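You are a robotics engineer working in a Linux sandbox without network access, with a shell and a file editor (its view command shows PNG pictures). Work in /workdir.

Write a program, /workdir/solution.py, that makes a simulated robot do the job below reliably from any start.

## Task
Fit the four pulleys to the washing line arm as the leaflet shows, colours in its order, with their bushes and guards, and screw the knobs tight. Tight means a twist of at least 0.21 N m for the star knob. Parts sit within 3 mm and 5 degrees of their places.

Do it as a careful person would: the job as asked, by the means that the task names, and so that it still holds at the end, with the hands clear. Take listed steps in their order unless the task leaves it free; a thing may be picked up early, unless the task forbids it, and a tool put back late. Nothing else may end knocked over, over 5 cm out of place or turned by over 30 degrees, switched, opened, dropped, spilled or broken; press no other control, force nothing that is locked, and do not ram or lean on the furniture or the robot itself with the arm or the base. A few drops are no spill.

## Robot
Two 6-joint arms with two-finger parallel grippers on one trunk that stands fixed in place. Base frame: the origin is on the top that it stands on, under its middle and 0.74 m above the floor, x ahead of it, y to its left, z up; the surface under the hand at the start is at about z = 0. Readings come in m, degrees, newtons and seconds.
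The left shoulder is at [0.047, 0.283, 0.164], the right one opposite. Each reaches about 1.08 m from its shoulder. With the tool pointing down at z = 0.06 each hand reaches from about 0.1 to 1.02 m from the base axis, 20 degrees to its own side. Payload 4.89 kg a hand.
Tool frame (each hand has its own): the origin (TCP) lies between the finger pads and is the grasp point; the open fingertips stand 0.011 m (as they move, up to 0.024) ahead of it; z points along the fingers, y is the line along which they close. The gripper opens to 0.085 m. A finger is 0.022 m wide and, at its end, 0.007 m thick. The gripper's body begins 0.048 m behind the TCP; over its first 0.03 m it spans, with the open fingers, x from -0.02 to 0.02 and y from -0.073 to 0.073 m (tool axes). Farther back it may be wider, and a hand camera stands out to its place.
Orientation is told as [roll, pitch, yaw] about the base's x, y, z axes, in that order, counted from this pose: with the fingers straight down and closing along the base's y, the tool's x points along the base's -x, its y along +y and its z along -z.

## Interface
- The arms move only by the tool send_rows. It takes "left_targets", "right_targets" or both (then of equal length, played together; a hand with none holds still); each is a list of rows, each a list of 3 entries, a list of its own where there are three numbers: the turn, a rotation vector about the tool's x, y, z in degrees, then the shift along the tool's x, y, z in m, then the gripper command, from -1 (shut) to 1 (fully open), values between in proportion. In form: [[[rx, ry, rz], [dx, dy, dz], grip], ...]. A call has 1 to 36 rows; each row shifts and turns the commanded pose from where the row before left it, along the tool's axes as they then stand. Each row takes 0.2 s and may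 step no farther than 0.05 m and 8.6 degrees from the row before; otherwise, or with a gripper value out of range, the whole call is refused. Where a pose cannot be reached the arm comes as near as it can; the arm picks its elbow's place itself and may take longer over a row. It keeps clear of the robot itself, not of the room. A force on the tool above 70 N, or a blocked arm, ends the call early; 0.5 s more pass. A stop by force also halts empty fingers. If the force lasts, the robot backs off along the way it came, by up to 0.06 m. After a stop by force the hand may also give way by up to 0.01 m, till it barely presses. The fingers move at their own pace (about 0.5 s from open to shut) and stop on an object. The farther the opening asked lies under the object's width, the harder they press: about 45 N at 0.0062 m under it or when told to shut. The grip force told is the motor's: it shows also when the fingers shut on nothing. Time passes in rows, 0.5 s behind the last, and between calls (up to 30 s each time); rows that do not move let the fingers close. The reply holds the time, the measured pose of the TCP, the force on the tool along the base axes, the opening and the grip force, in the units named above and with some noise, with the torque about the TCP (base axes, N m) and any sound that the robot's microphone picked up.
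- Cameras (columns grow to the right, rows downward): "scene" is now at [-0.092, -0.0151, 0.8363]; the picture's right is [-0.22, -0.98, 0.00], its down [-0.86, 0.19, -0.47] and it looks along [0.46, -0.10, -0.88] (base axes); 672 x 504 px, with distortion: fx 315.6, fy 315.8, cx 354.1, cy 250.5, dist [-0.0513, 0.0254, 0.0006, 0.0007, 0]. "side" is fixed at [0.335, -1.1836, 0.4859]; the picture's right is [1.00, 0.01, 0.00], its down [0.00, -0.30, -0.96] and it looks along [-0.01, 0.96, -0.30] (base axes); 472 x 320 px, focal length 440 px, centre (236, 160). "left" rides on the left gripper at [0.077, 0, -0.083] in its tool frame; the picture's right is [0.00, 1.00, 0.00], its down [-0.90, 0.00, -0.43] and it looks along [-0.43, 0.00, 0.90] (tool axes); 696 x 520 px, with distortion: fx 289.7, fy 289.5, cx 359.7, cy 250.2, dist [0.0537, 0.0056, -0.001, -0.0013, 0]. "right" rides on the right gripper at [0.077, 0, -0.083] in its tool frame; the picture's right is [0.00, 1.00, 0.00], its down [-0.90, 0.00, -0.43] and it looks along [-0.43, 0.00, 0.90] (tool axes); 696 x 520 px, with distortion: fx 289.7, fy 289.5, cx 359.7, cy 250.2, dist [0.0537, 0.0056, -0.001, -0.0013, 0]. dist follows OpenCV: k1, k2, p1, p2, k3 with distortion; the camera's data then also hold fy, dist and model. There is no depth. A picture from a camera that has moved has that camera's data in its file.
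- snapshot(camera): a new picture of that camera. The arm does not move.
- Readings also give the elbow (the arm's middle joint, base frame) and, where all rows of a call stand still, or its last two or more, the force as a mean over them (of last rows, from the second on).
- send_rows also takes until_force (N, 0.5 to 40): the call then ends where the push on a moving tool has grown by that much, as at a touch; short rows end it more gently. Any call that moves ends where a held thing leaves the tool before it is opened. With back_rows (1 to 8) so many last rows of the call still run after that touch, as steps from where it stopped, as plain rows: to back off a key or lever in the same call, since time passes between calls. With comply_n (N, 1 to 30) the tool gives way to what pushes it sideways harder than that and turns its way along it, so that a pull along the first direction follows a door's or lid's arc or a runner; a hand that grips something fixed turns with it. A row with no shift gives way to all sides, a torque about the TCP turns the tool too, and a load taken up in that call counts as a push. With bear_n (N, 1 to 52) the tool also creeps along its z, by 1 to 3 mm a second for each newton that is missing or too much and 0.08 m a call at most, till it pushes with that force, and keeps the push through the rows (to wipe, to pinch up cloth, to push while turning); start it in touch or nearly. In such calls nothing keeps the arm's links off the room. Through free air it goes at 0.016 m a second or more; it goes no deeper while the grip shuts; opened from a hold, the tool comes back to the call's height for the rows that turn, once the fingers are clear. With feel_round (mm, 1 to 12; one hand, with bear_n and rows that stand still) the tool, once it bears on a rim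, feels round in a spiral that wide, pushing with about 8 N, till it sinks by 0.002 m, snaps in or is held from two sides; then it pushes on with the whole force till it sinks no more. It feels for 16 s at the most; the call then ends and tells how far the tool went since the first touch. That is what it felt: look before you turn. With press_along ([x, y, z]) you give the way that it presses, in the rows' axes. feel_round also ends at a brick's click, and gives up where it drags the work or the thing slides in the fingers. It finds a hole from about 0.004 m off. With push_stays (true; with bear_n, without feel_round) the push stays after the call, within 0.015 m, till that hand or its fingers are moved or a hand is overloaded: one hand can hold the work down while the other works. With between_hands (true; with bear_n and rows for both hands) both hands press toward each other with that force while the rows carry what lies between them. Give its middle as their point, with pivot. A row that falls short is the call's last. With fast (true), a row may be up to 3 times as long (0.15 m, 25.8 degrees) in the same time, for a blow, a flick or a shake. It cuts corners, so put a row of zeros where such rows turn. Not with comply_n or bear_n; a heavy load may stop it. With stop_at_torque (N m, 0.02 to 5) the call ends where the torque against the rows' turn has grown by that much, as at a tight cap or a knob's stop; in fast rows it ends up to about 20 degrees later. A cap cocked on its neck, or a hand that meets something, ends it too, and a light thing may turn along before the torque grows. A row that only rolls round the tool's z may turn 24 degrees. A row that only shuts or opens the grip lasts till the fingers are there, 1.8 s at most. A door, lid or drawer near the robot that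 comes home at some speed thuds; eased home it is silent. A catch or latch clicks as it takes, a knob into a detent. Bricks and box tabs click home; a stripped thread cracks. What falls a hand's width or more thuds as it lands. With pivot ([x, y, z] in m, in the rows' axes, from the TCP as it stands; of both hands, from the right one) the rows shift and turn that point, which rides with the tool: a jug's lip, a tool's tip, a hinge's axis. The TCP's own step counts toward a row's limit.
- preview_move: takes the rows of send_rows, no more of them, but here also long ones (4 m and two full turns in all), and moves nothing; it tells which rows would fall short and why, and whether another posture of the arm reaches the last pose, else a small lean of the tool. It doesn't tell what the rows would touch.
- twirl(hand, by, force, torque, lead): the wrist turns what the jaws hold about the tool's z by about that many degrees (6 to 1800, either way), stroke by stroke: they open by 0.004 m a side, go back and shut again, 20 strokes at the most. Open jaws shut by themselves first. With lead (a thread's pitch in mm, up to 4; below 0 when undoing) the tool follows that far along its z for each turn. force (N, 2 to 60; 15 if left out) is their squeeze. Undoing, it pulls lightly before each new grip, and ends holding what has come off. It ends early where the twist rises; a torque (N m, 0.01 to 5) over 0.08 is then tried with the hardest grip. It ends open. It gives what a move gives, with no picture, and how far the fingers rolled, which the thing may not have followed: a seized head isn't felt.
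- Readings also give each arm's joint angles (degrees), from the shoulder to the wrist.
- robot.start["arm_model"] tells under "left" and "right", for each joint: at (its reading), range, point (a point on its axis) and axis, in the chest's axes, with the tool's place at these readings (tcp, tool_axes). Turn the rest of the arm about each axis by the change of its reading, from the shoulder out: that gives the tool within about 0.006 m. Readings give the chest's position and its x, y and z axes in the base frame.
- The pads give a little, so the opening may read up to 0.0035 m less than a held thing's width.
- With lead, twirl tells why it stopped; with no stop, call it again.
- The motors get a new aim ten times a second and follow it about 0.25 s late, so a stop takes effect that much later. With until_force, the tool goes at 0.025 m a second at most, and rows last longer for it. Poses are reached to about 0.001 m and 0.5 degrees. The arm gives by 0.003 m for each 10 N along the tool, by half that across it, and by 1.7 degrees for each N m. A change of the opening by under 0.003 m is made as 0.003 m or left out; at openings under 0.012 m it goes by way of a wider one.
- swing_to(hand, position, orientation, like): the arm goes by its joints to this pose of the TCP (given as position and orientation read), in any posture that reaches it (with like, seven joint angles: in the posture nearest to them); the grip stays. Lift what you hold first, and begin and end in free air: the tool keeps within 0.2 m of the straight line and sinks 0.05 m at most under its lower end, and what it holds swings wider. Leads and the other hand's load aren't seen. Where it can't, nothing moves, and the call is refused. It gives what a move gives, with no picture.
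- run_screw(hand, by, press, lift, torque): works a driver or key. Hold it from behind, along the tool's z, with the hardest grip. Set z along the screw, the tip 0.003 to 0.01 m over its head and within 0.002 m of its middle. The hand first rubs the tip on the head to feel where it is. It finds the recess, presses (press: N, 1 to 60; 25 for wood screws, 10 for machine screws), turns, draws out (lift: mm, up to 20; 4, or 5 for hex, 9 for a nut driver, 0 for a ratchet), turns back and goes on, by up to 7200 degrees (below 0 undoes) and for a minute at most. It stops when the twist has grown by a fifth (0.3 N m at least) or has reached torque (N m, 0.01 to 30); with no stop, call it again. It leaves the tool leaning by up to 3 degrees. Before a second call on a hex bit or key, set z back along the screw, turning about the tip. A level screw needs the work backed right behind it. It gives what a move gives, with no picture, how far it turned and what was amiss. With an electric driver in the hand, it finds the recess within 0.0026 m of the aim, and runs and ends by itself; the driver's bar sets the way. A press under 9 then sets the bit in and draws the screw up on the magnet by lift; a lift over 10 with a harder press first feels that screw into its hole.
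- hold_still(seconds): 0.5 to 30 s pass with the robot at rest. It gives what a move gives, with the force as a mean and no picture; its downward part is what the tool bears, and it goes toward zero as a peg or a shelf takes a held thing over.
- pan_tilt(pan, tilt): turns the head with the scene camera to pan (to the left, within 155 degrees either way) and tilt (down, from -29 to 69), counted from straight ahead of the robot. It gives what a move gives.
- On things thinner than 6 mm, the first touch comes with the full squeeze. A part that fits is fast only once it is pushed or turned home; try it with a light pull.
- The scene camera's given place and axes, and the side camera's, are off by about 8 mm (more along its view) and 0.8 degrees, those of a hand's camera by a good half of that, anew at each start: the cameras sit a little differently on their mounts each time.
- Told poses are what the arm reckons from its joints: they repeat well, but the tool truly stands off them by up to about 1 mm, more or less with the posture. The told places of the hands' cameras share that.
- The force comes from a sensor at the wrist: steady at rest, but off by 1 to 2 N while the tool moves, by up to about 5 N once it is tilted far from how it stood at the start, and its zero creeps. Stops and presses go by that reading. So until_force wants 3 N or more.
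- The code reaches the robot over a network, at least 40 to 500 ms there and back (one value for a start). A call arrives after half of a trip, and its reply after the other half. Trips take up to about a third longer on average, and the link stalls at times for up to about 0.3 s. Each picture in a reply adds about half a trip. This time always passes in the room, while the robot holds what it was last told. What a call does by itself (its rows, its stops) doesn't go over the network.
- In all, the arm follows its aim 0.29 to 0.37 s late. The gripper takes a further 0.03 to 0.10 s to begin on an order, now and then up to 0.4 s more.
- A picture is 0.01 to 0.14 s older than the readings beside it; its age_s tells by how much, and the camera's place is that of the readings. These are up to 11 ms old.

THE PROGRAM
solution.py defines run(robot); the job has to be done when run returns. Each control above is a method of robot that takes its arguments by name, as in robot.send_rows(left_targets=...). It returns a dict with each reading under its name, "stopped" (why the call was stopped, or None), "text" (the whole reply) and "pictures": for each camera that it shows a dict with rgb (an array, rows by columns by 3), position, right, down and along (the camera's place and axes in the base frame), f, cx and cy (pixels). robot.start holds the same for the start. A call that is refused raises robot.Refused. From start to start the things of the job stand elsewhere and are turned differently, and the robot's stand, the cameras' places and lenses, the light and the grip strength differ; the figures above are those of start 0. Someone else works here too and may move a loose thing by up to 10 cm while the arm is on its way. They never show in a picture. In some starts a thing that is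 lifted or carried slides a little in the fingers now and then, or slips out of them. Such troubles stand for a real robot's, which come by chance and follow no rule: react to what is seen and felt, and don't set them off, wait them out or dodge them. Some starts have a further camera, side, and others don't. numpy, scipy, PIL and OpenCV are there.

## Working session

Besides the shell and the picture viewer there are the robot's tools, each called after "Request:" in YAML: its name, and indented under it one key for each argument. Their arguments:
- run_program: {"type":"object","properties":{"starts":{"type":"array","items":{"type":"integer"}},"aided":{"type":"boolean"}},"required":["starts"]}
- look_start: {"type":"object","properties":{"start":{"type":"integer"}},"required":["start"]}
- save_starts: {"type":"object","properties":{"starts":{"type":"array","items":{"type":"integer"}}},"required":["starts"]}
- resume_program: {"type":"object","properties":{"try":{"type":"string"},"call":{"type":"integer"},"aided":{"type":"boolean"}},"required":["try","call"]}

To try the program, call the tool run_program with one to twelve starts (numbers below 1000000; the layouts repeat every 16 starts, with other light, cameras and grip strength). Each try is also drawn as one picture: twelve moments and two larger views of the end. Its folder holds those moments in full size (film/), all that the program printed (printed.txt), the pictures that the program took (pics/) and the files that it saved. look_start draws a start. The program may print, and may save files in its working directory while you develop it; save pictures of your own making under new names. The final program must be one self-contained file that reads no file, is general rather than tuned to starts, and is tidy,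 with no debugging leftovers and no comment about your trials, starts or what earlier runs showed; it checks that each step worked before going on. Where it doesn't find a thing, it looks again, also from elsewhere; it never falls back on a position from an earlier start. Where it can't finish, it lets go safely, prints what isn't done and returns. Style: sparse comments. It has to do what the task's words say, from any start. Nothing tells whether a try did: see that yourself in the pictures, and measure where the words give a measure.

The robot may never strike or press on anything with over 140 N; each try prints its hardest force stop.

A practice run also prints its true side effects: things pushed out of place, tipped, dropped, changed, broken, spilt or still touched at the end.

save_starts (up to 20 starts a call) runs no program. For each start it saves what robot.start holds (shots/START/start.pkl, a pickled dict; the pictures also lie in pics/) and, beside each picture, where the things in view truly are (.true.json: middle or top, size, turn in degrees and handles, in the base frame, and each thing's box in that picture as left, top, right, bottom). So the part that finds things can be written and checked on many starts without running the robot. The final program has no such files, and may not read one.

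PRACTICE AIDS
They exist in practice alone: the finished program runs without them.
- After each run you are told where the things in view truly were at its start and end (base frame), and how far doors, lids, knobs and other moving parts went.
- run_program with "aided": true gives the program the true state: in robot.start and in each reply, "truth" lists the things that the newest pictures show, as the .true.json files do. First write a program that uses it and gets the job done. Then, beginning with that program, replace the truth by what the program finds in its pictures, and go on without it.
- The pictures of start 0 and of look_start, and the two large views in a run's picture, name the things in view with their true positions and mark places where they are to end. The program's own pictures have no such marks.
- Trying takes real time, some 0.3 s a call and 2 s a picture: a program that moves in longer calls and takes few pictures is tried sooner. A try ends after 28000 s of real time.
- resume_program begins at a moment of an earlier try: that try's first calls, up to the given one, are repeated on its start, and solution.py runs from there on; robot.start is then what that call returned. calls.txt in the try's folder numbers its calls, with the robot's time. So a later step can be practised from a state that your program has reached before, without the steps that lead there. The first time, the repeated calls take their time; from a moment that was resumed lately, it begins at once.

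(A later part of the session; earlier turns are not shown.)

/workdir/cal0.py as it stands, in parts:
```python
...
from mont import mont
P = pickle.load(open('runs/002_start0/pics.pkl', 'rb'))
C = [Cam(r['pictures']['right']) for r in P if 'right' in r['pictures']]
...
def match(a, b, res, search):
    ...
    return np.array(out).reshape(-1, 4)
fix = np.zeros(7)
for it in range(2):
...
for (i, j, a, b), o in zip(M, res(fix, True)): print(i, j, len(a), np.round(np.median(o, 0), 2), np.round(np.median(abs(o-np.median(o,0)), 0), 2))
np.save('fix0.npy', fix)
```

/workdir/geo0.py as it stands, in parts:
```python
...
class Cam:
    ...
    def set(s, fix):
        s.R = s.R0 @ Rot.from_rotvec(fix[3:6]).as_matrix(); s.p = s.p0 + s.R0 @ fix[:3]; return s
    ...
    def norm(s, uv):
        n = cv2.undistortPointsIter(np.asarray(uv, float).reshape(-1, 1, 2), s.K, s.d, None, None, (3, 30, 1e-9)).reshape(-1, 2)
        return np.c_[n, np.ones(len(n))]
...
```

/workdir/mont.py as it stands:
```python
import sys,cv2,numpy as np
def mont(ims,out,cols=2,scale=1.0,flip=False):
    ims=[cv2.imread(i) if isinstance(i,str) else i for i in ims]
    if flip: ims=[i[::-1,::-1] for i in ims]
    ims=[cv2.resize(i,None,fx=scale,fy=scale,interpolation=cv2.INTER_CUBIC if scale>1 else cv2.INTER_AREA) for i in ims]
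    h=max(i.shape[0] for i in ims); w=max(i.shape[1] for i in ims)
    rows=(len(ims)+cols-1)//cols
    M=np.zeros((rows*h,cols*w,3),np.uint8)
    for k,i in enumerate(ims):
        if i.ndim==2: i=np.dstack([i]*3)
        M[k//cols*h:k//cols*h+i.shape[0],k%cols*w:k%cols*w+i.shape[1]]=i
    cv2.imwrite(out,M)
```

```bash
cd /workdir; cat $(ls -d runs/* | tail -1)/log.txt | cut -c1-1200
```

```text
left go [0.4  0.45 0.3 ] -> [0.3996 0.4491 0.2993] [-0.2, -0.1, 0.0] None 2.1 [] [0.0, -0.3, 0.2] 0.0851 [-28.2, -24.9, 0.0, 116.1, 91.1, 89.8, -28.3]
right go [ 0.33 -0.09  0.12] -> [ 0.3294 -0.09    0.1204] [-0.1, -0.1, 0.0] None 4.5 [] [0.0, 0.0, 0.1] 0.0851 [32.5, -2.1, 0.0, 127.3, 125.2, 90.1, 32.5]
zero 5.8 [0.3299, -0.0903, 0.1209] [0.0, 0.0, 0.1] [32.3, -2.1, 0.0, 127.3, 125.2, 90.0, 32.3] 0.0851 [-0.1, 0.0, -0.1]
zero 7.0 [0.3299, -0.0903, 0.1209] [0.0, 0.0, 0.1] [32.3, -2.1, 0.0, 127.3, 125.2, 90.0, 32.3] 0.0851 [-0.3, 0.1, -0.3]
zero 8.3 [0.3299, -0.0903, 0.1209] [0.0, 0.0, 0.1] [32.3, -2.1, 0.0, 127.3, 125.2, 90.0, 32.3] 0.0851 [-0.3, 0.1, -0.2]
hold 11.3 [0.3299, -0.0903, 0.1209] [0.0, 0.0, 0.1] [32.3, -2.1, 0.0, 127.3, 125.2, 90.0, 32.3] 0.0851 [-0.3, -0.2, 0.0]
x+.3 12.5 [0.3299, -0.0903, 0.1209] [0.0, 0.0, 0.1] [32.3, -2.1, 0.0, 127.3, 125.2, 90.0, 32.3] 0.0851 [-0.3, 0.1, -0.3]
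x+.3 13.8 [0.3299, -0.0903, 0.1209] [0.0, 0.0, 0.1] [32.3, -2.1, 0.0, 127.3, 125.2, 90.0, 32.3] 0.0851 [-0.2, 0.0, 0.1]
x+.3 15.0 [0.3313, -0.0905, 0.1207] [0.0, 0.0, 0.1] [32.2, -2.1, 0.0, 127.3, 125.2, 90.0, 32.2] 0.0851 [-0.4, -0.1, 0.2]
x+.3 16.2 [0.3313, -0.0905, 0.1207] [0.0, 0.0, 0.1] [32.2, -2.1, 0.0, 127.3, 125.2, 90.0, 32.2] 0.0851 [-0.6, 0.0, 0.0]
x+.3 17.5 [0.3313, -0.0905, 0.1207] [0.0, 0.0, 0.1] [32.2, -2.1, 0.0, 127.3, 125.2, 90.0, 32.2] 0.0851 [-0.6, 0.1, 0.1]
x-.3 18.8 [0.3313, -0.0905, 0.1207] [0.0, 0.0, 0.1] [32.2, -2.1, 0.0, 127.3, 125.2, 90.0, 32.2] 0.0851 [-0.7, 0.2, 0.1]
x-.3 20.1 [0.3312, -0.0905, 0.1207] [0.0, 0.0, 0.1] [32.2, -2.1, 0.0, 127.3, 125.2, 90.0, 32.2] 0.0851 [-0.4, 0.0, 0.3]
x-.3 21.3 [0.3312, -0.0905, 0.1207] [0.0, 0.0, 0.1] [32.2, -2.1, 0.0, 127.3, 125.2, 90.0, 32.2] 0.0851 [-0.6, 0.2, 0.2]
x-.3 22.5 [0.3301, -0.0901, 0.1208] [0.0, 0.0, 0.1] [32.4, -2.1, 0.0, 127.3, 125.2, 90.0, 32.3] 0.0851 [-0.7, 0.3, 0.5]
x-.3 23.8 [0.3302, -0.0902, 0.1208] [0.0, 0.0, 0.1] [32.3, -2.1, 0.0, 127.3, 125.2, 90.0, 32.3] 0.0851 [-0.5, 0.2, 0.3]
y+.3 25.1 [0.3302, -0.0902, 0.1208] [0.0, 0.0, 0.1] [32.3, -2.1, 0.0, 127.3, 125.2, 90.0, 32.3] 0.0851 [-0.5, 0.4, 0.2]
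y+.3 26.4 [0.3302, -0.0893, 0.1208] [0.0, 0.0, 0.1] [32.5, -2.0, 0.0, 127.2, 125.2, 90.0, 32.4] 0.0851 [-0.6, -0.1, 0.2]
y+.3 27.7 [0.3302, -0.0894, 0.1209] [0.0, 0.0, 0.1] [32.4, -2.0, 0.0, 127.2, 125.2, 90.0, 32.4] 0.0851 [-0.5, 0.1, 0.1]
y+.3 29.0 [0.3302, -0.0894, 0.1208] [0.0, 0.0, 0.1] [32.4, -2.0, 0.0, 127.2, 125.2, 90.0, 32.4] 0.0851 [-0.6, 0.1, 0.1]
z-5 30.2 [0.3302, -0.089, 0.1154] [0.0, 0.0, 0.1] [32.5, -1.5, 0.0, 127.6, 126.1, 90.0, 32.4] 0.0851 [-0.7, 0.4, 0.1]
z-5 31.5 [0.3303, -0.089, 0.1102] [0.0, 0.0, 0.1] [32.5, -0.9, 0.0, 128.1, 127.2, 90.0, 32.4] 0.0851 [-0.3, 0.3, -0.2]
z-5 32.8 [0.3303, -0.0892, 0.1058] [0.0, 0.1, 0.1] [32.5, -0.4, 0.0, 128.4, 127.9, 90.0, 32.4] 0.0851 [-0.2, 0.5, 0.5]
z+5 34.1 [0.3303, -0.0891, 0.11] [0.0, 0.0, 0.1] [32.5, -0.9, 0.0, 128.1, 127.2, 90.0, 32.4] 0.0851 [-0.7, 0.2, 0.0]
z+5 35.4 [0.33, -0.0892, 0.1151] [0.0, 0.0, 0.1] [32.5, -1.4, 0.0, 127.7, 126.2, 90.0, 32.4] 0.0851 [-0.6, 0.3, -0.6]
z+5 36.8 [0.3304, -0.0891, 0.1201] [0.0, 0.0, 0.1] [32.5, -1.9, 0.0, 127.2, 125.3, 90.0, 32.4] 0.0851 [-0.7, -0.2, -0.2]
far 38.9 [0.4499, -0.2093, 0.12] [0.1, 0.1, 0.1] [10.7, 0.4, 0.0, 125.0, 125.3, 89.9, 10.6] 0.0851 [-0.3, 0.1, -0.1]
back 40.8 [0.3297, -0.0893, 0.12] [-0.2, -0.1, 0.0] [32.6, -1.9, 0.0, 127.3, 125.3, 90.2, 32.6] 0.0851 [-0.4, 0.0, -0.4]
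far 42.6 [0.45, -0.2098, 0.12] [0.2, 0.2, 0.1] [10.6, 0.3, 0.0, 125.0, 125.2, 89.8, 10.5] 0.0851 [-0.7, 0.0, 0.0]
back 44.5 [0.3299, -0.0891, 0.1202] [-0.2, -0.1, 0.0] [32.6, -1.9, 0.0, 127.2, 125.3, 90.2, 32.6] 0.0851 [-0.4, 0.0, -0.2]
right go [ 0.33 -0.09  0.13] -> [ 0.3296 -0.0897  0.1302] [0.1, 0.0, 0.0] None 45.8 [] [-0.2, 0.2, -0.5] 0.0851 [32.4, -3.0, 0.0, 126.5, 123.5, 90.0, 32.3]
right go [ 0.33 -0.09  0.13] -> [ 0.3305 -0.09    0.1304] [0.1, 0.0, 60.1] None 49.1 [] [-0.5, 0.5, -0.2] 0.0851 [32.3, -3.0, 0.0, 126.4, 123.4, 89.9, -27.8]
right go [ 0.33 -0.09  0.13] -> [ 0.3298 -0.0904  0.1293] [0.1, -0.1, 119.9] None 52.3 [] [-0.7, 0.1, 0.0] 0.0851 [32.3, -3.0, 0.0, 126.5, 123.4, 89.9, -87.6]
right go [ 0.33 -0.09  0.13] -> [ 0.3297 -0.0904  0.129 ] [0.0, -0.1, -0.1] None 57.1 [] [-0.4, 0.5, -0.3] 0.0851 [32.4, -3.0, 0.0, 126.7, 123.7, 90.0, 32.5]
right go [ 0.33 -0.09  0.13] -> [ 0.3297 -0.0896  0.1298] [0.0, -0.1, -60.1] None 60.4 [] [0.1, 0.5, 0.1] 0.0851 [32.5, -2.9, 0.0, 126.4, 123.5, 90.1, 92.6]
right go [ 0.33 -0.09  0.13] -> [ 0.3299 -0.0895  0.1298] [-0.1, -0.1, -119.7] None 63.7 [] [-0.6, 0.7, -0.3] 0.0851 [32.4, -2.9, 0.0, 126.4, 123.4, 90.0, 152.2]
right go [ 0.33 -0.09  0.22] -> [ 0.3304 -0.0901  0.2209] [0.2, 0.0, 0.1] None 68.6 [] [-0.2, -0.3, -0.2] 0.0851 [32.2, -9.3, 0.0, 117.3, 108.0, 89.8, 32.2]
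right go [ 0.33 -0.09  0.13] -> [ 0.3294 -0.0898  0.1296] [0.0, 25.0, -0.4] None 71.2 [] [-1.2, 1.0, 1.2] 0.0851 [25.9, 6.5, 0.0, 114.0, 97.8, 79.2, 24.2]
right go [ 0.29 -0.09  0.11] -> [ 0.2907 -0.0905  0.1096] [-0.2, -19.8, 0.0] None 74.3 [] [0.3, -0.4, -0.8] 0.0851 [44.0, -5.4, 0.0, 139.9, 148.9, 103.8, 42.3]
right go [ 0.33 -0.12  0.12] -> [ 0.3296 -0.1198  0.1201] [20.2, -0.3, 0.3] None 76.8 [] [0.2, 0.7, 0.8] 0.0851 [16.0, -12.1, 0.0, 140.4, 134.3, 70.7, 16.7]
right go [ 0.33 -0.06  0.12] -> [ 0.3297 -0.0597  0.12  ] [-20.2, 0.0, 0.1] None 79.7 [] [-0.4, 0.5, -0.8] 0.0851 [43.8, 10.1, 0.0, 112.5, 108.3, 104.5, 45.5]
right go [ 0.303 -0.087  0.09 ] -> [ 0.303  -0.0872  0.0905] [0.0, -0.1, 0.0] None 82.0 [] [-0.6, 0.4, -0.4] 0.0851 [34.9, -1.0, 0.0, 131.8, 131.0, 90.0, 34.9]
right go [ 0.38  -0.087  0.09 ] -> [ 0.3808 -0.0873  0.089 ] [-0.1, 0.4, 0.0] None 84.2 [] [-0.6, 0.4, -0.6] 0.0851 [29.1, 6.2, 0.0, 124.3, 130.1, 89.9, 29.1]
right go [ 0.3  -0.2   0.15] -> [ 0.2994 -0.1995  0.1496] [0.4, 0.0, 0.1] None 86.7 [] [-0.1, 0.8, -0.1] 0.0851 [18.1, -22.1, 0.0, 137.2, 115.3, 89.7, 18.0]
[0.13, -0.54, 0.02] {'stopped': None, 'text': "right hand would fall short: row 1, 2 (row 1: the arm would meet the robot's body; short by 0.075 m and 0.0 degrees; no clear posture reaches the last pose from here)", 'right hand would fall short': "row 1, 2 (row 1: the arm would meet the robot's body; short by 0.075 m and 0.0 degrees; no clear posture reaches the last pose from here)", 'truth': [{'name': 'brass bush', 'centre': [0.431, 0.262, 0.011], 'size': [0.026, 0.026, 0.022], 'yaw': -167.0, 'tilt': 0, 'foot_top_z': [0.0, 0.022]}, {'name': 'green pulley', 'centre': [0.268, 0.24, 0.009], 'size': [0.052, 0.051, 0.017], 'yaw': 111.0, 'tilt': 0, 'foot_top_z': [0.0, 0.017]}, {'name': 'line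 guard', 'centre': [0.302, -0.312, 0.008], 'size': [0.059, 0.059, 0.016], 'yaw': -36.0, 'tilt': 0, 'foot_top_z': [0.0, 0.016]}, {'name': 'brass bush', 'centre': [0.44, -0.004, 0.011], 'size': [0.026, 0.026, 0.022], 'yaw': -180.0, 'tilt': 0, 'foot_top_z': [0.0, 0.022]}, {'name': 'red pulley', 'centre': [0.346, 0.384, 0.009], 'size': [0.052, 0.051, 0.017], 'yaw': -63.0, 'tilt': 0, 'foot_top_z': [0.0, 0.017]}, {'name': 'line guard', 'centre': [0.113, -0.151, 0.008], 'size': [0.059, 0.059, 0.016], 'yaw'
[0.17, -0.36, 0.02] {'stopped': None, 'text': "right hand would fall short: row 2 (row 2: the arm would meet the robot's body; short by 0.124 m and 0.0 degrees; no clear posture reaches the last pose from here)", 'right hand would fall short': "row 2 (row 2: the arm would meet the robot's body; short by 0.124 m and 0.0 degrees; no clear posture reaches the last pose from here)", 'truth': [{'name': 'brass bush', 'centre': [0.431, 0.262, 0.011], 'size': [0.026, 0.026, 0.022], 'yaw': -167.0, 'tilt': 0, 'foot_top_z': [0.0, 0.022]}, {'name': 'green pulley', 'centre': [0.268, 0.24, 0.009], 'size': [0.052, 0.051, 0.017], 'yaw': 111.0, 'tilt': 0, 'foot_top_z': [0.0, 0.017]}, {'name': 'line guard', 'centre': [0.302, -0.312, 0.008], 'size': [0.059, 0.059, 0.016], 'yaw': -36.0, 'tilt': 0, 'foot_top_z': [0.0, 0.016]}, {'name': 'brass bush', 'centre': [0.44, -0.004, 0.011], 'size': [0.026, 0.026, 0.022], 'yaw': -180.0, 'tilt': 0, 'foot_top_z': [0.0, 0.022]}, {'name': 'red pulley', 'centre': [0.346, 0.384, 0.009], 'size': [0.052, 0.051, 0.017], 'yaw': -63.0, 'tilt': 0, 'foot_top_z': [0.0, 0.017]}, {'name': 'line guard', 'centre': [0.113, -0.151, 0.008], 'size': [0.059, 0.059, 0.016], 'yaw': -170
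[0.04, -0.26, 0.02] {'stopped': None, 'text': "right hand would fall short: row 1, 2 (row 1: the arm would meet the robot's body; short by 0.003 m and 0.0 degrees; no clear posture reaches the last pose from here; it does with the tool turned by [-30.0, 0.0, 0.0] degrees about the base axes)", 'right hand would fall short': "row 1, 2 (row 1: the arm would meet the robot's body; short by 0.003 m and 0.0 degrees; no clear posture reaches the last pose from here; it does with the tool turned by [-30.0, 0.0, 0.0] degrees about the base axes)", 'truth': [{'name': 'brass bush', 'centre': [0.431, 0.262, 0.011], 'size': [0.026, 0.026, 0.022], 'yaw': -167.0, 'tilt': 0, 'foot_top_z': [0.0, 0.022]}, {'name': 'green pulley', 'centre': [0.268, 0.24, 0.009], 'size': [0.052, 0.051, 0.017], 'yaw': 111.0, 'tilt': 0, 'foot_top_z': [0.0, 0.017]}, {'name': 'line guard', 'centre': [0.302, -0.312, 0.008], 'size': [0.059, 0.059, 0.016], 'yaw': -36.0, 'tilt': 0, 'foot_top_z': [0.0, 0.016]}, {'name': 'brass bush', 'centre': [0.44, -0.004, 0.011], 'size': [0.026, 0.026, 0.022], 'yaw': -180.0, 'tilt': 0, 'foot_top_z': [0.0, 0.022]}, {'name': 'red pulley', 'centre': [0.346, 0.384, 0.009], 'size': [0.052, 0.05
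[0.06, -0.07, 0.02] {'stopped': None, 'text': 'every row is in reach', 'every row is in reach': '', 'truth': [{'name': 'brass bush', 'centre': [0.431, 0.262, 0.011], 'size': [0.026, 0.026, 0.022], 'yaw': -167.0, 'tilt': 0, 'foot_top_z': [0.0, 0.022]}, {'name': 'green pulley', 'centre': [0.268, 0.24, 0.009], 'size': [0.052, 0.051, 0.017], 'yaw': 111.0, 'tilt': 0, 'foot_top_z': [0.0, 0.017]}, {'name': 'line guard', 'centre': [0.302, -0.312, 0.008], 'size': [0.059, 0.059, 0.016], 'yaw': -36.0, 'tilt': 0, 'foot_top_z': [0.0, 0.016]}, {'name': 'brass bush', 'centre': [0.44, -0.004, 0.011], 'size': [0.026, 0.026, 0.022], 'yaw': -180.0, 'tilt': 0, 'foot_top_z': [0.0, 0.022]}, {'name': 'red pulley', 'centre': [0.346, 0.384, 0.009], 'size': [0.052, 0.051, 0.017], 'yaw': -63.0, 'tilt': 0, 'foot_top_z': [0.0, 0.017]}, {'name': 'line guard', 'centre': [0.113, -0.151, 0.008], 'size': [0.059, 0.059, 0.016], 'yaw': -170.0, 'tilt': 0, 'foot_top_z': [0.0, 0.016]}, {'name': 'brass bush', 'centre': [0.529, 0.002, 0.011], 'size': [0.026, 0.026, 0.022], 'yaw': 157.0, 'tilt': 0, 'foot_top_z': [0.0, 0.022]}, {'name': 'blue pulley', 'centre': [0.581, 0.186, 0.009], 'size': [0.052, 0.051, 0.017], 'yaw': -1
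[0.3, 0.3, 0.02] {'stopped': None, 'text': 'right hand would fall short: row 2 (row 2: the arm would meet the other arm; short by 0.027 m and 0.0 degrees; another posture of the arm reaches the last pose)', 'right hand would fall short': 'row 2 (row 2: the arm would meet the other arm; short by 0.027 m and 0.0 degrees; another posture of the arm reaches the last pose)', 'truth': [{'name': 'brass bush', 'centre': [0.431, 0.262, 0.011], 'size': [0.026, 0.026, 0.022], 'yaw': -167.0, 'tilt': 0, 'foot_top_z': [0.0, 0.022]}, {'name': 'green pulley', 'centre': [0.268, 0.24, 0.009], 'size': [0.052, 0.051, 0.017], 'yaw': 111.0, 'tilt': 0, 'foot_top_z': [0.0, 0.017]}, {'name': 'line guard', 'centre': [0.302, -0.312, 0.008], 'size': [0.059, 0.059, 0.016], 'yaw': -36.0, 'tilt': 0, 'foot_top_z': [0.0, 0.016]}, {'name': 'brass bush', 'centre': [0.44, -0.004, 0.011], 'size': [0.026, 0.026, 0.022], 'yaw': -180.0, 'tilt': 0, 'foot_top_z': [0.0, 0.022]}, {'name': 'red pulley', 'centre': [0.346, 0.384, 0.009], 'size': [0.052, 0.051, 0.017], 'yaw': -63.0, 'tilt': 0, 'foot_top_z': [0.0, 0.017]}, {'name': 'line guard', 'centre': [0.113, -0.151, 0.008], 'size': [0.059, 0.059, 0.016], 'yaw': -170.0, 'tilt
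{'stopped': None, 'text': "t: 86.7\nleft_position: [0.3999, 0.4489, 0.2994]\nleft_orientation: [0.0, 0.1, 0.0]\nleft_force: [0.3, -0.7, 0.4]\nleft_moment: [0.07, 0.02, 0.01]\nleft_grip_width: 0.0851\nleft_grasp_force: 0.1\nleft_joint angles: [-28.0, -24.8, 0.0, 116.0, 91.1, 90.0, -28.0]\nleft_elbow: [-0.0942, 0.3299, 0.5499]\nright_position: [0.2994, -0.1995, 0.1496]\nright_orientation: [0.4, 0.0, 0.1]\nright_force: [-0.1, 0.8, -0.1]\nright_moment: [-0.11, -0.03, -0.01]\nright_grip_width: 0.0851\nright_grasp_force: 0.0\nright_joint angles: [18.1, -22.1, 0.0, 137.2, 115.3, 89.7, 18.0]\nright_elbow: [-0.0941, -0.4631, 0.5581]\nright joints allow a turn about the tool's z of: [150.0, -190.0]\nchest position: [0.0001, -0.0, 0.1641]\nchest axes: [[1.0, -0.0001, 0.0], [0.0001, 1.0, 0.0], [0.0, 0.0, 1.0]]\nhead pan, tilt: [-12.5, 61.8]", 't': 86.7, 'left_position': [0.3999, 0.4489, 0.2994], 'left_orientation': [0.0, 0.1, 0.0], 'left_force': [0.3, -0.7, 0.4], 'left_moment': [0.07, 0.02, 0.01], 'left_grip_width': 0.0851, 'left_grasp_force': 0.1, 'left_joint angles': [-28.0, -24.8, 0.0, 116.0, 91.1, 90.0, -28.0], 'left_elbow': [-0.0942, 0.3299, 0.5499], 'right_position': [0.2994, -0.1995, 0.
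```

```bash
cd /workdir
cat > cal1.py <<'EOF'
exec(open('cal0.py').read().split("fix = np.zeros(7)")[0].replace('002_start0','003_start0'))
import itertools
def cal(ids, free_z=False, show=False):
    fix = np.zeros(7)
    for c in C: c.set(fix)
    for it in range(3):
        M = []
        for i, j in itertools.combinations(ids, 2):
            m = match(C[i], C[j], [0.0012,0.0008,0.0008][it], [18,4,3][it])
            if len(m)>3: M.append((i, j, C[i].norm(m[:, :2]), C[j].norm(m[:, 2:])))
        def res(f, split=False):
            o = []; z = f[6] if free_z else 0
            for c in C: c.set(f)
            for i, j, a, b in M:
                ra = a @ C[i].R.T; rb = b @ C[j].R.T
                pa = C[i].p + ra * ((z - C[i].p[2]) / ra[:, 2])[:, None]; pb = C[j].p + rb * ((z - C[j].p[2]) / rb[:, 2])[:, None]
                o.append((pa - pb)[:, :2] * 1000 * [1,0.4])
            return o if split else np.concatenate(o).ravel()
        fix = least_squares(res, fix, loss='cauchy', f_scale=2 if it==0 else 0.2, x_scale=0.005).x
    print(ids, np.round(fix[:3] * 1000, 2), np.round(np.degrees(fix[3:6]), 2), round(fix[6] * 1000,2), sum(len(m[2]) for m in M), np.median(abs(res(fix))))
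    if show:
        for (i, j, a, b), o in zip(M, res(fix, True)):
            if i==0: print(i, j, len(a), np.round(np.median(o, 0), 2), np.round(np.median(abs(o-np.median(o,0)), 0), 2))
    return fix
f=cal(list(range(13)), True, True)
f=cal(list(range(13))); np.save('fix0.npy', f)
cal([0,1,2,3,4,5]); cal([0,1,4,12]); cal([0,1,4,6,12]); cal([0,2,5,12]); cal([0,1,4])
EOF
time python3 cal1.py
```

```text
[0, 1, 2, 3, 4, 5, 6, 7, 8, 9, 10, 11, 12] [ 0.81 -1.71 -1.59] [ 0.05 -0.54  0.09] -0.22 8366 0.0960207006323599
0 1 126 [ 0.34 -0.03] [0.05 0.08]
0 2 97 [ 0.19 -0.08] [0.05 0.04]
0 3 197 [ 0.26 -0.06] [0.09 0.08]
0 4 111 [ 0.27 -0.13] [0.04 0.07]
0 5 99 [ 0.23 -0.14] [0.06 0.08]
0 6 202 [ 0.23 -0.05] [0.05 0.07]
0 7 91 [ 0.15 -0.08] [0.05 0.06]
0 8 154 [ 0.13 -0.09] [0.07 0.09]
0 9 134 [ 0.22 -0.09] [0.06 0.08]
0 10 137 [ 0.33 -0.09] [0.06 0.09]
0 11 111 [ 0.3  -0.16] [0.07 0.1 ]
0 12 87 [ 0.22 -0.14] [0.03 0.07]
[0, 1, 2, 3, 4, 5, 6, 7, 8, 9, 10, 11, 12] [ 0.81 -1.61 -1.74] [ 0.05 -0.54  0.09] 0.0 8432 0.09737161211175044
[0, 1, 2, 3, 4, 5] [27.44  0.27 39.12] [  0.16 -10.85  21.66] 0.0 892 0.09588456060913852
[0, 1, 4, 12] [ 0.4  -1.95 -1.17] [ 0.04 -0.42 -0.16] 0.0 538 0.1341921899115639
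[0, 1, 4, 6, 12] [ 0.46 -1.85 -1.54] [ 0.04 -0.44 -0.11] 0.0 1188 0.11397893748474885
[0, 2, 5, 12] [ 0.6  -1.62 -0.8 ] [ 0.09 -0.44 -0.14] 0.0 478 0.06514190591778157Traceback (most recent call last):
  File "/workdir/cal1.py", line 27, in <module>
    cal([0,1,2,3,4,5]); cal([0,1,4,12]); cal([0,1,4,6,12]); cal([0,2,5,12]); cal([0,1,4])
                                                                             ~~~^^^^^^^^^
  File "/workdir/cal1.py", line 19, in cal
    fix = least_squares(res, fix, loss='cauchy', f_scale=2 if it==0 else 0.2, x_scale=0.005).x
          ~~~~~~~~~~~~~^^^^^^^^^^^^^^^^^^^^^^^^^^^^^^^^^^^^^^^^^^^^^^^^^^^^^^^^^^^^^^^^^^^^^
    return func(*args, **kwargs)
    vector_fun = VectorFunction(
        fun_wrapped,
    ...<6 lines>...
        workers=workers
    )
    self._update_fun()
    ~~~~~~~~~~~~~~~~^^
    self.f = self.fun_wrapped(xp_copy(self.x))
             ~~~~~~~~~~~~~~~~^^^^^^^^^^^^^^^^^
    return np.atleast_1d(self.fun(x))
                         ~~~~~~~~^^^
    return self.f(x, *self.args, **self.kwargs)
           ~~~~~~^^^^^^^^^^^^^^^^^^^^^^^^^^^^^^
  File "/workdir/cal1.py", line 18, in res
    return o if split else np.concatenate(o).ravel()
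                           ~~~~~~~~~~~~~~^^^
ValueError: need at least one array to concatenate

real	0m43.187s
user	0m41.389s
sys	0m8.549s
```

```bash
cd /workdir; mkdir -p src; cat > src/a_view.py <<'EOF'
"""Fits bushes, pulleys, guards and star knobs to the washing line arm."""
import itertools

import cv2
import numpy as np
from scipy.ndimage import gaussian_filter1d
from scipy.optimize import least_squares
from scipy.spatial.transform import Rotation as Rot

UP = np.array([0.0, 0.0, 1.0])
BAR_TOP, STUD_TOP, STUD_RADIUS, STUD_PITCH = 0.0215, 0.064, 0.0033, 0.09


def unit(v):
    return np.asarray(v, float) / np.linalg.norm(v)


def at(xy, z):
    return np.array([xy[0], xy[1], z], float)


def apart(a, b):
    return float(np.hypot(a[0] - b[0], a[1] - b[1]))


def vertex(a, b, c):
    """Offset of the peak of the parabola through three samples."""
    return 0.5 * (a - c) / np.minimum(a + c - 2 * b, -1e-9)


class View:
    """A picture with its camera; mount corrects the told place and turn."""

    def __init__(self, pic, mount=np.zeros(6)):
        self.rgb = np.ascontiguousarray(pic["rgb"])
        self.told_p = np.array(pic["position"], float)
        self.told_R = Rot.from_matrix(np.array([pic["right"], pic["down"], pic["along"]]).T).as_matrix()
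        self.K = np.array([[pic["f"], 0, pic["cx"]], [0, pic.get("fy", pic["f"]), pic["cy"]], [0, 0, 1.0]])
        self.dist = np.array(pic.get("dist", np.zeros(5)), float)
        self.remount(mount)

    def remount(self, mount):
        self.p = self.told_p + self.told_R @ mount[:3]
        self.R = self.told_R @ Rot.from_rotvec(mount[3:]).as_matrix()

    def project(self, points):
        q = (np.asarray(points) - self.p) @ self.R
        depth = np.maximum(q[..., 2], 1e-3)
        x, y = np.clip(q[..., 0] / depth, -2, 2), np.clip(q[..., 1] / depth, -2, 2)
        k1, k2, p1, p2, k3 = self.dist
        r2 = x * x + y * y
        k = 1 + r2 * (k1 + r2 * (k2 + r2 * k3))
        u = x * k + 2 * p1 * x * y + p2 * (r2 + 2 * x * x)
        v = y * k + p1 * (r2 + 2 * y * y) + 2 * p2 * x * y
        return np.stack([u * self.K[0, 0] + self.K[0, 2], v * self.K[1, 1] + self.K[1, 2]], -1)

    def rays(self, uv):
        uv = np.asarray(uv, float).reshape(-1, 1, 2)
        n = cv2.undistortPointsIter(uv, self.K, self.dist, None, None, (3, 30, 1e-9)).reshape(-1, 2)
        return np.c_[n, np.ones(len(n))]

    def land(self, rays, z):
        d = rays @ self.R.T
        return self.p + d * ((z - self.p[2]) / d[:, 2])[:, None]

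    def inside(self, uv, margin=2):
        h, w = self.rgb.shape[:2]
        return (uv > margin).all(-1) & (uv[..., 0] < w - 1 - margin) & (uv[..., 1] < h - 1 - margin)

    def pixels(self, uv):
        uv = uv.astype(np.float32)
        return cv2.remap(self.rgb.astype(np.float32), uv[..., 0], uv[..., 1], cv2.INTER_CUBIC,
                         borderMode=cv2.BORDER_REPLICATE).clip(0, 255)

    def plan(self, corner, shape, z, res):
        """The plane at height z seen from above (rows along x), and where the picture covers it."""
        x, y = np.meshgrid(corner[0] + res * np.arange(shape[0]), corner[1] + res * np.arange(shape[1]), indexing="ij")
        uv = self.project(np.dstack([x, y, np.full_like(x, z)]))
        return self.pixels(uv), self.inside(uv)
EOF
cat > s0.py <<'EOF'
exec(open('src/a_view.py').read())
import pickle
from mont import mont
P = pickle.load(open('runs/003_start0/pics.pkl', 'rb')); fix=np.load('fix0.npy')[:6]
V=[View(r['pictures']['right'],fix) for r in P]
P = pickle.load(open('runs/002_start0/pics.pkl', 'rb'))
V+=[View(r['pictures']['right'],fix) for r in P[5:9]]
ims=[]
for s in [(0.3035,0.1007),(0.3035,0.011),(0.3035,-0.079),(0.303,-0.1685)]:
    A=[];b=[];W=[]
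    for v in V:
        d=unit(at(s,0)-at(v.p,0)); n=np.cross(UP,d)
        u=np.arange(-0.008,0.00801,0.0002); z=np.arange(0.075,0.012,-0.0003)
        uv=v.project(at(s,0)+u[None,:,None]*n+z[:,None,None]*UP)
        I=v.pixels(uv)*v.inside(uv)[...,None]
        ims.append(I[:,:,::-1].astype(np.uint8))
        if not v.inside(uv).all() or apart(v.p,s)<0.04: continue
        J=cv2.GaussianBlur(np.log(I+10),(0,0),sigmaX=1,sigmaY=6)[(z>0.028)&(z<0.06)]
        E=np.sqrt(np.linalg.norm(np.gradient(J,axis=1),axis=2)).mean(0)
        i=12+E[12:32].argmax(); j=49+E[49:69].argmax()
        a=u[i]+0.0002*vertex(*E[i-1:i+2]); c=u[j]+0.0002*vertex(*E[j-1:j+2])
        if 0.0055<c-a<0.008: A.append(n[:2]); b.append((a+c)/2); W.append(c-a)
    A=np.array(A);b=np.array(b)
    r=least_squares(lambda x:(A@x-b*1000),[0,0],loss='cauchy',f_scale=0.15)
    print(np.array(s)*1000+r.x, np.round(r.fun,2), np.round(np.array(W)*1000,1))
mont(ims,'v/a.png',len(V))
EOF
python3 s0.py
```

```text
[305.12824524 100.9085566 ] [-2.21  0.14 -0.06 -0.03 -0.    0.05] [5.8 7.3 7.6 7.5 7.6 7.6]
[304.95211952  10.89454475] [ 0.17 -0.01  0.01  0.    0.01 -0.06  0.02  0.03  0.05 -0.13 -0.16  0.05
  0.01 -0.04  0.29] [7.6 7.3 7.6 7.6 7.9 7.9 7.8 7.6 7.4 7.8 7.6 7.1 7.6 7.6 7.7]
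[304.76505581 -78.96312515] [ 0.32 -0.01 -0.11 -0.61 -0.1   0.02 -0.08 -0.02  0.1   0.07 -0.   -0.02
 -0.17  0.43] [7.3 7.5 7.6 6.1 7.6 7.7 7.2 7.3 7.6 7.6 7.3 7.6 7.3 7.4]
[ 304.57343076 -168.92359856] [-0.05 -0.1  -0.02  0.12 -0.02  0.24 -0.25  0.05 -0.05  0.06 -0.03  0.08
 -0.04 -0.12] [7.6 7.8 7.6 7.7 7.4 7.6 7.4 7.5 7.5 7.6 7.6 7.9 7.5 7.6]
```

View /workdir/v/a.png

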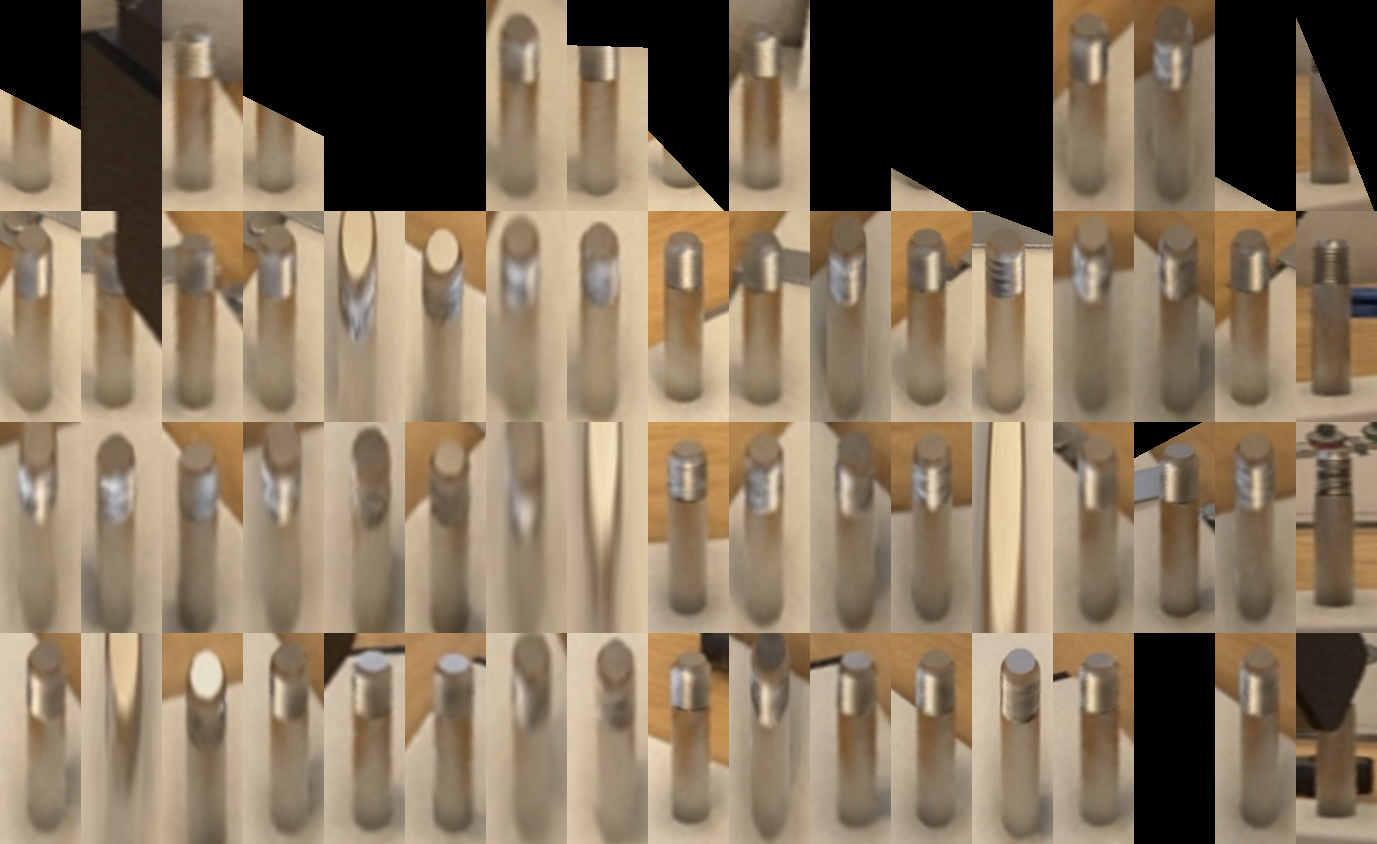

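```bash
cd /workdir; sed -i 's/0.0215, 0.064, 0.0033, 0.09/0.0215, 0.064, 0.00375, 0.09/' src/a_view.py
cat > r0.py <<'EOF'
exec(open('src/a_view.py').read())
import pickle
from mont import mont
fix=np.load('fix0.npy')[:6]
P = pickle.load(open('runs/002_start0/pics.pkl', 'rb'))
V=[View(r['pictures']['right'],fix) for r in P if 'right' in r['pictures']]
VL=[View(r['pictures']['left']) for r in P if 'left' in r['pictures']]
P = pickle.load(open('runs/003_start0/pics.pkl', 'rb'))
V3=[View(r['pictures']['right'],fix) for r in P]
def edges(v,c,r,z,reach):
    a=np.linspace(0,2*np.pi,72,endpoint=False); d=np.c_[np.cos(a),np.sin(a),0*a]
    s=np.linspace(-reach,reach,25)
    uv=v.project(at(c,z)+(r+s)[None,:,None]*d[:,None,:])
    g=np.linalg.norm(gaussian_filter1d(np.sqrt(v.pixels(uv)),1.0,axis=1,order=1,mode='nearest'),axis=2)
    k=1+g[:,1:-1].argmax(1); i=np.arange(len(a))
    rr=r+s[k]+(s[1]-s[0])*vertex(g[i,k-1],g[i,k],g[i,k+1]).clip(-1,1)
    return v.rays(v.project(at(c,z)+rr[:,None]*d))
def meas(views,c,r,z,freez=True):
    x=np.array([*c,r,z])
    for reach in (0.003,0.002,0.001,0.0008):
        E=[edges(v,x[:2],x[2],x[3],reach) for v in views]
        x=least_squares(lambda x:np.concatenate([(np.linalg.norm(v.land(e,x[3] if freez else z)[:,:2]-x[:2],axis=1)-x[2])*1000 for v,e in zip(views,E)]),x,loss='cauchy',f_scale=0.15,x_scale=0.001)
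        f=x.fun;x=x.x
    print(np.round(x*1000,2),np.round(np.median(abs(f)),3),np.round((abs(f)<0.25).mean(),2))
print('guard')
for r,z in [(0.00435,0.016),(0.01075,0.016),(0.0295,0.005)]: meas(V[9:12],(0.302,-0.312),r,z)
print('knob')
for r,z in [(0.00415,0.019),(0.01325,0.019)]: meas(V[12:15],(0.394,-0.207),r,z)
print('bush')
for r,z in [(0.0042,0.022),(0.007,0.022),(0.012,0.002)]: meas(V[15:18],(0.44,-0.004),r,z)
print('pulley')
for r,z in [(0.008,0.017),(0.026,0.017)]: meas([V[4],V3[2],V3[6],V3[5]],(0.16,0.033),r,z,False)
EOF
python3 r0.py
```

```text
guard
[ 302.51 -310.76    4.24   15.49] 0.149 0.75
[ 301.95 -310.91   10.92   15.71] 0.179 0.61
[ 302.05 -310.79   29.48    6.72] 0.152 0.69
knob
[ 393.48 -206.37    4.03   19.39] 0.156 0.72
[ 394.15 -206.43   14.01   18.37] 0.31 0.42
bush
[439.49  -3.2    4.06  21.84] 0.109 0.83
[438.91  -4.71   5.43  21.67] 0.333 0.38
[438.48  -3.03  13.04   3.78] 0.274 0.48
pulley
[160.73  34.19   7.02  17.  ] 0.323 0.39
[160.1   34.36  25.87  17.  ] 0.254 0.49
```

```bash
cd /workdir; cat > src/c_hand.py <<'EOF'


# ---------------------------------------------------------------- moving

FULL_OPEN = 0.085
FAST, SLOW, CREEP = 0.045, 0.012, 0.003  # metres a row


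def axes(angles):
    return Rot.from_euler("xyz", angles, degrees=True).as_matrix() @ np.diag([-1.0, 1.0, -1.0])


def pose(p, yaw=0.0, pitch=0.0, roll=0.0):
    return np.array([p[0], p[1], p[2], roll, pitch, yaw], float)


def shifted(q, d):
    return np.r_[q[:3] + d, q[3:]]


def tip_reach(width):
    """How far the fingertips stand ahead of the TCP at this opening."""
    return np.sqrt(0.05715 ** 2 - (width / 2 - 0.006) ** 2) - 0.033


class Hand:
    """One arm. A pose is (x, y, z, roll, pitch, yaw); a path is a list of (pose, step)."""

    def __init__(self, robot, name):
        self.robot, self.name = robot, name
        self.side = 1 if name == "left" else -1
        self.mount = np.zeros(6)
        self.opening = FULL_OPEN
        self.aim = np.r_[robot.start[name + "_position"], robot.start[name + "_orientation"]]
        self.read(robot.start)

    def read(self, reply, follow=False):
        self.reply = reply
        self.now = np.r_[reply[self.name + "_position"], reply[self.name + "_orientation"]]
        self.now[5] += 360 * np.round((self.aim[5] - self.now[5]) / 360)
        self.width = reply[self.name + "_grip_width"]
        self.force = np.array(reply[self.name + "_force"])
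        self.joints = np.array(reply[self.name + "_joint angles"])
        off = abs(self.now - self.aim)
        arrived = not reply["stopped"] and off[:3].max() < 0.004 and off[3:].max() < 2
        if follow or not arrived:
            self.aim = self.now.copy()
        return arrived

    def rows(self, path, turn=8.0):
        rows, poses, last = [], [], self.aim
        grip = float(np.clip(2 * self.opening / FULL_OPEN - 1, -1, 1))
        for goal, step in path:
            change = goal - last
            n = int(np.ceil(max(1, np.linalg.norm(change[:3]) / step, abs(change[3:]).sum() / turn)))
            for q in np.linspace(last, goal, n + 1)[1:]:
                R = axes(last[3:])
                spin = Rot.from_matrix(R.T @ axes(q[3:])).as_rotvec(degrees=True)
                rows.append([spin.tolist(), (R.T @ (q[:3] - last[:3])).tolist(), grip])
                poses.append(q)
                last = q
        return rows, poses

    def move(self, path, opening=None, settle=0, **options):
        """Plays the path; tells whether the tool got to its end."""
        if opening is not None:
            self.opening = opening
        end = path[-1][0] if path else self.aim
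        rows, poses = self.rows(list(path) + [(end, FAST)] * settle)
        for i in range(0, len(rows), 36):
            reply = self.robot.send_rows(**{self.name + "_targets": rows[i:i + 36]}, **options)
            self.aim = poses[i:i + 36][-1].copy()
            if not self.read(reply, follow="bear_n" in options):
                return False
        return True

    def grip(self, opening):
        self.move([], opening, settle=1)
        return self.width

    def look(self):
        return View(self.robot.snapshot(camera=self.name)["pictures"][self.name], self.mount)
EOF
cat > dev.py <<'EOF'


import sys, pickle, time, traceback
class Spy:
    """development only: logs calls and keeps pictures"""
    def __init__(s, robot):
        s.r = robot; s.start = robot.start; s.Refused = robot.Refused; s.pics = []; s.n = 0; s.last = robot.start
    def __getattr__(s, name):
        def call(**kw):
            rep = getattr(s.r, name)(**kw)
            if name == 'preview_move':
                print('   prev', rep['text'][:200]); return rep
            s.n += 1
            if name == 'snapshot':
                c = kw['camera']; p = dict(rep['pictures'][c]); p['rgb'] = cv2.imencode('.png', p['rgb'])[1]
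                s.pics.append(dict(cam=c, pic=p, truth=rep.get('truth'), n=s.n, last={k: v for k, v in s.last.items() if k not in ('pictures', 'truth', 'text')}))
                print('  #%d pic %d %s' % (s.n, len(s.pics) - 1, c)); return rep
            s.last = rep
            h = kw.get('hand') or ('left' if 'left_targets' in kw else 'right')
            extra = {k: v for k, v in rep.items() if not k.startswith(('left', 'right', 'chest', 'head')) and k not in ('text', 't', 'truth', 'pictures') and v is not None}
            opts = {k: v for k, v in kw.items() if not k.endswith('targets') and k != 'hand'}
            print('  #%d %.0fs %s %s' % (s.n, rep['t'], name[:5], h[0]), opts or '', np.round(np.array(rep[h + '_position']) * 1000, 1).tolist(), rep[h + '_orientation'], 'F', rep[h + '_force'], 'Mz', rep[h + '_moment'][2], 'w%.1f' % (rep[h + '_grip_width'] * 1000), rep[h + '_grasp_force'], extra or '')
            return rep
        return call
_run = run
def run(robot):
    out = sys.stdout; sys.stdout = open('log.txt', 'w', buffering=1); spy = Spy(robot); t = time.time()
    try:
        _run(spy)
    except Exception:
        traceback.print_exc(file=sys.stdout); traceback.print_exc(file=out)
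    finally:
        print('real %.0f cpu %.0f' % (time.time() - t, time.process_time()))
        pickle.dump(spy.pics, open('pics.pkl', 'wb')); sys.stdout.close(); sys.stdout = out
EOF
cat > exp1.py <<'EOF'

def run(robot):
    L = Hand(robot, 'left'); R = Hand(robot, 'right')
    L.move([(pose([0.4, 0.45, 0.3]), FAST)])
    S = np.array([0.30477, -0.07896])
    def pick(xy, z, w):
        R.move([(pose(at(R.aim, 0.13)), FAST), (pose(at(xy, 0.13)), FAST), (pose(at(xy, 0.10)), FAST)], w, settle=3); R.look()
        for yaw in (-70, 70):
            R.move([(pose(at(xy, 0.06), yaw), FAST)], settle=3); R.look()
        R.move([(pose(at(xy, 0.06)), FAST), (pose(at(xy, z)), SLOW)], settle=3); R.look()
        R.grip(0); R.look()
        R.move([(pose(at(xy, z + 0.09)), 0.03), (pose(at(S, z + 0.09)), FAST), (pose(at(S, z + 0.069)), SLOW)], settle=3); R.look()
    def probe(z, offs):
        for d in offs:
            print('offset', d)
            top = pose(at(S + np.array(d) / 1000, z + 0.068))
            R.move([(pose(at(R.aim, z + 0.068)), SLOW), (top, SLOW)], settle=3)
            R.move([(shifted(top, [0, 0, -0.012]), 0.002)], until_force=5)
    for name, xy, z, w, end in [('bush', (0.4395, -0.0032), 0.030, 0.04, 0.0215), ('pulley', (0.1603, 0.0342), 0.0225, 0.075, 0.0235), ('guard', (0.3021, -0.3108), 0.0315, 0.045, 0.040)]:
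        print(name); pick(xy, z, w)
        probe(z, [(0, 0), (0, 1), (0, 2), (0, -1), (0, -2), (1, 0), (2, 0), (-1, 0), (-2, 0), (2, 2)] if name != 'pulley' else [(0, 0)])
        if name != 'pulley':
            R.look(); R.move([], settle=3, bear_n=8, feel_round=5); print(R.reply['text'][-400:]); R.look()
        R.move([(pose(at(S, R.aim[2])), CREEP), (pose(at(S, z + end - 0.006)), CREEP)], until_force=8); R.look()
        R.grip(w); R.move([(pose(at(S, 0.11)), SLOW)], settle=3); R.look()
    print('knob'); z = 0.029; pick((0.3938, -0.2064), z, 0.055)
    R.move([(pose(at(S, z + 0.05)), 0.002)], until_force=5); R.look()
    for i in range(5):
        rep = robot.twirl(hand='right', by=360 if i < 2 else 1800, force=20, torque=0.3, lead=1.25); R.read(rep, True); R.look()
EOF
cat src/a_view.py src/c_hand.py exp1.py dev.py > solution.py
```

```text
(no output)
```

Request:
run_program:
  starts: [0]
  aided: true

```text
start 0: the program ran to its end; ended at 433 s after 124 calls; force stops 0; side effects: none; picture: runs/004_start0/film.png
truly, at the start (base frame, m): brass bush middle [0.431, 0.262, 0.011], turned -167.0 degrees; green pulley middle [0.268, 0.24, 0.009], turned 111.0 degrees; line guard middle [0.302, -0.312, 0.008], turned -36.0 degrees; brass bush middle [0.44, -0.004, 0.011], turned -180.0 degrees; red pulley middle [0.346, 0.384, 0.009], turned -63.0 degrees; line guard middle [0.113, -0.151, 0.008], turned -170.0 degrees; brass bush middle [0.529, 0.002, 0.011], turned 157.0 degrees; blue pulley middle [0.581, 0.186, 0.009], turned -157.0 degrees; line guard middle [0.416, -0.292, 0.008], turned -105.0 degrees; brass bush middle [0.421, 0.046, 0.011], turned 30.0 degrees; yellow pulley middle [0.16, 0.033, 0.009], turned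 97.0 degrees; line guard middle [0.173, -0.333, 0.008], turned -98.0 degrees; star knob middle [0.394, -0.207, 0.01], turned -78.0 degrees; star knob middle [0.235, 0.061, 0.01], turned 119.0 degrees; star knob middle [0.435, -0.102, 0.01], turned 147.0 degrees; star knob middle [0.218, -0.058, 0.01], turned 99.0 degrees
truly, at the end (base frame, m): brass bush middle [0.431, 0.262, 0.011], turned -167.0 degrees; green pulley middle [0.268, 0.24, 0.009], turned 111.0 degrees; line guard middle [0.305, -0.08, 0.045], turned -36.0 degrees; brass bush middle [0.305, -0.08, 0.031], turned -176.0 degrees; red pulley middle [0.346, 0.384, 0.009], turned -63.0 degrees; line guard middle [0.113, -0.151, 0.008], turned -170.0 degrees; brass bush middle [0.529, 0.002, 0.011], turned 157.0 degrees; blue pulley middle [0.581, 0.186, 0.009], turned -157.0 degrees; line guard middle [0.416, -0.292, 0.008], turned -105.0 degrees; brass bush middle [0.421, 0.046, 0.011], turned 30.0 degrees; yellow pulley middle [0.305, -0.081, 0.031], turned 97.0 degrees; line guard middle [0.173, -0.333, 0.008], turned -98.0 degrees; star knob middle [0.305, -0.08, 0.062], turned 150.0 degrees; star knob middle [0.235, 0.061, 0.01], turned 119.0 degrees; star knob middle [0.435, -0.102, 0.01], turned 147.0 degrees; star knob middle [0.218, -0.058, 0.01], turned 99.0 degrees
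```

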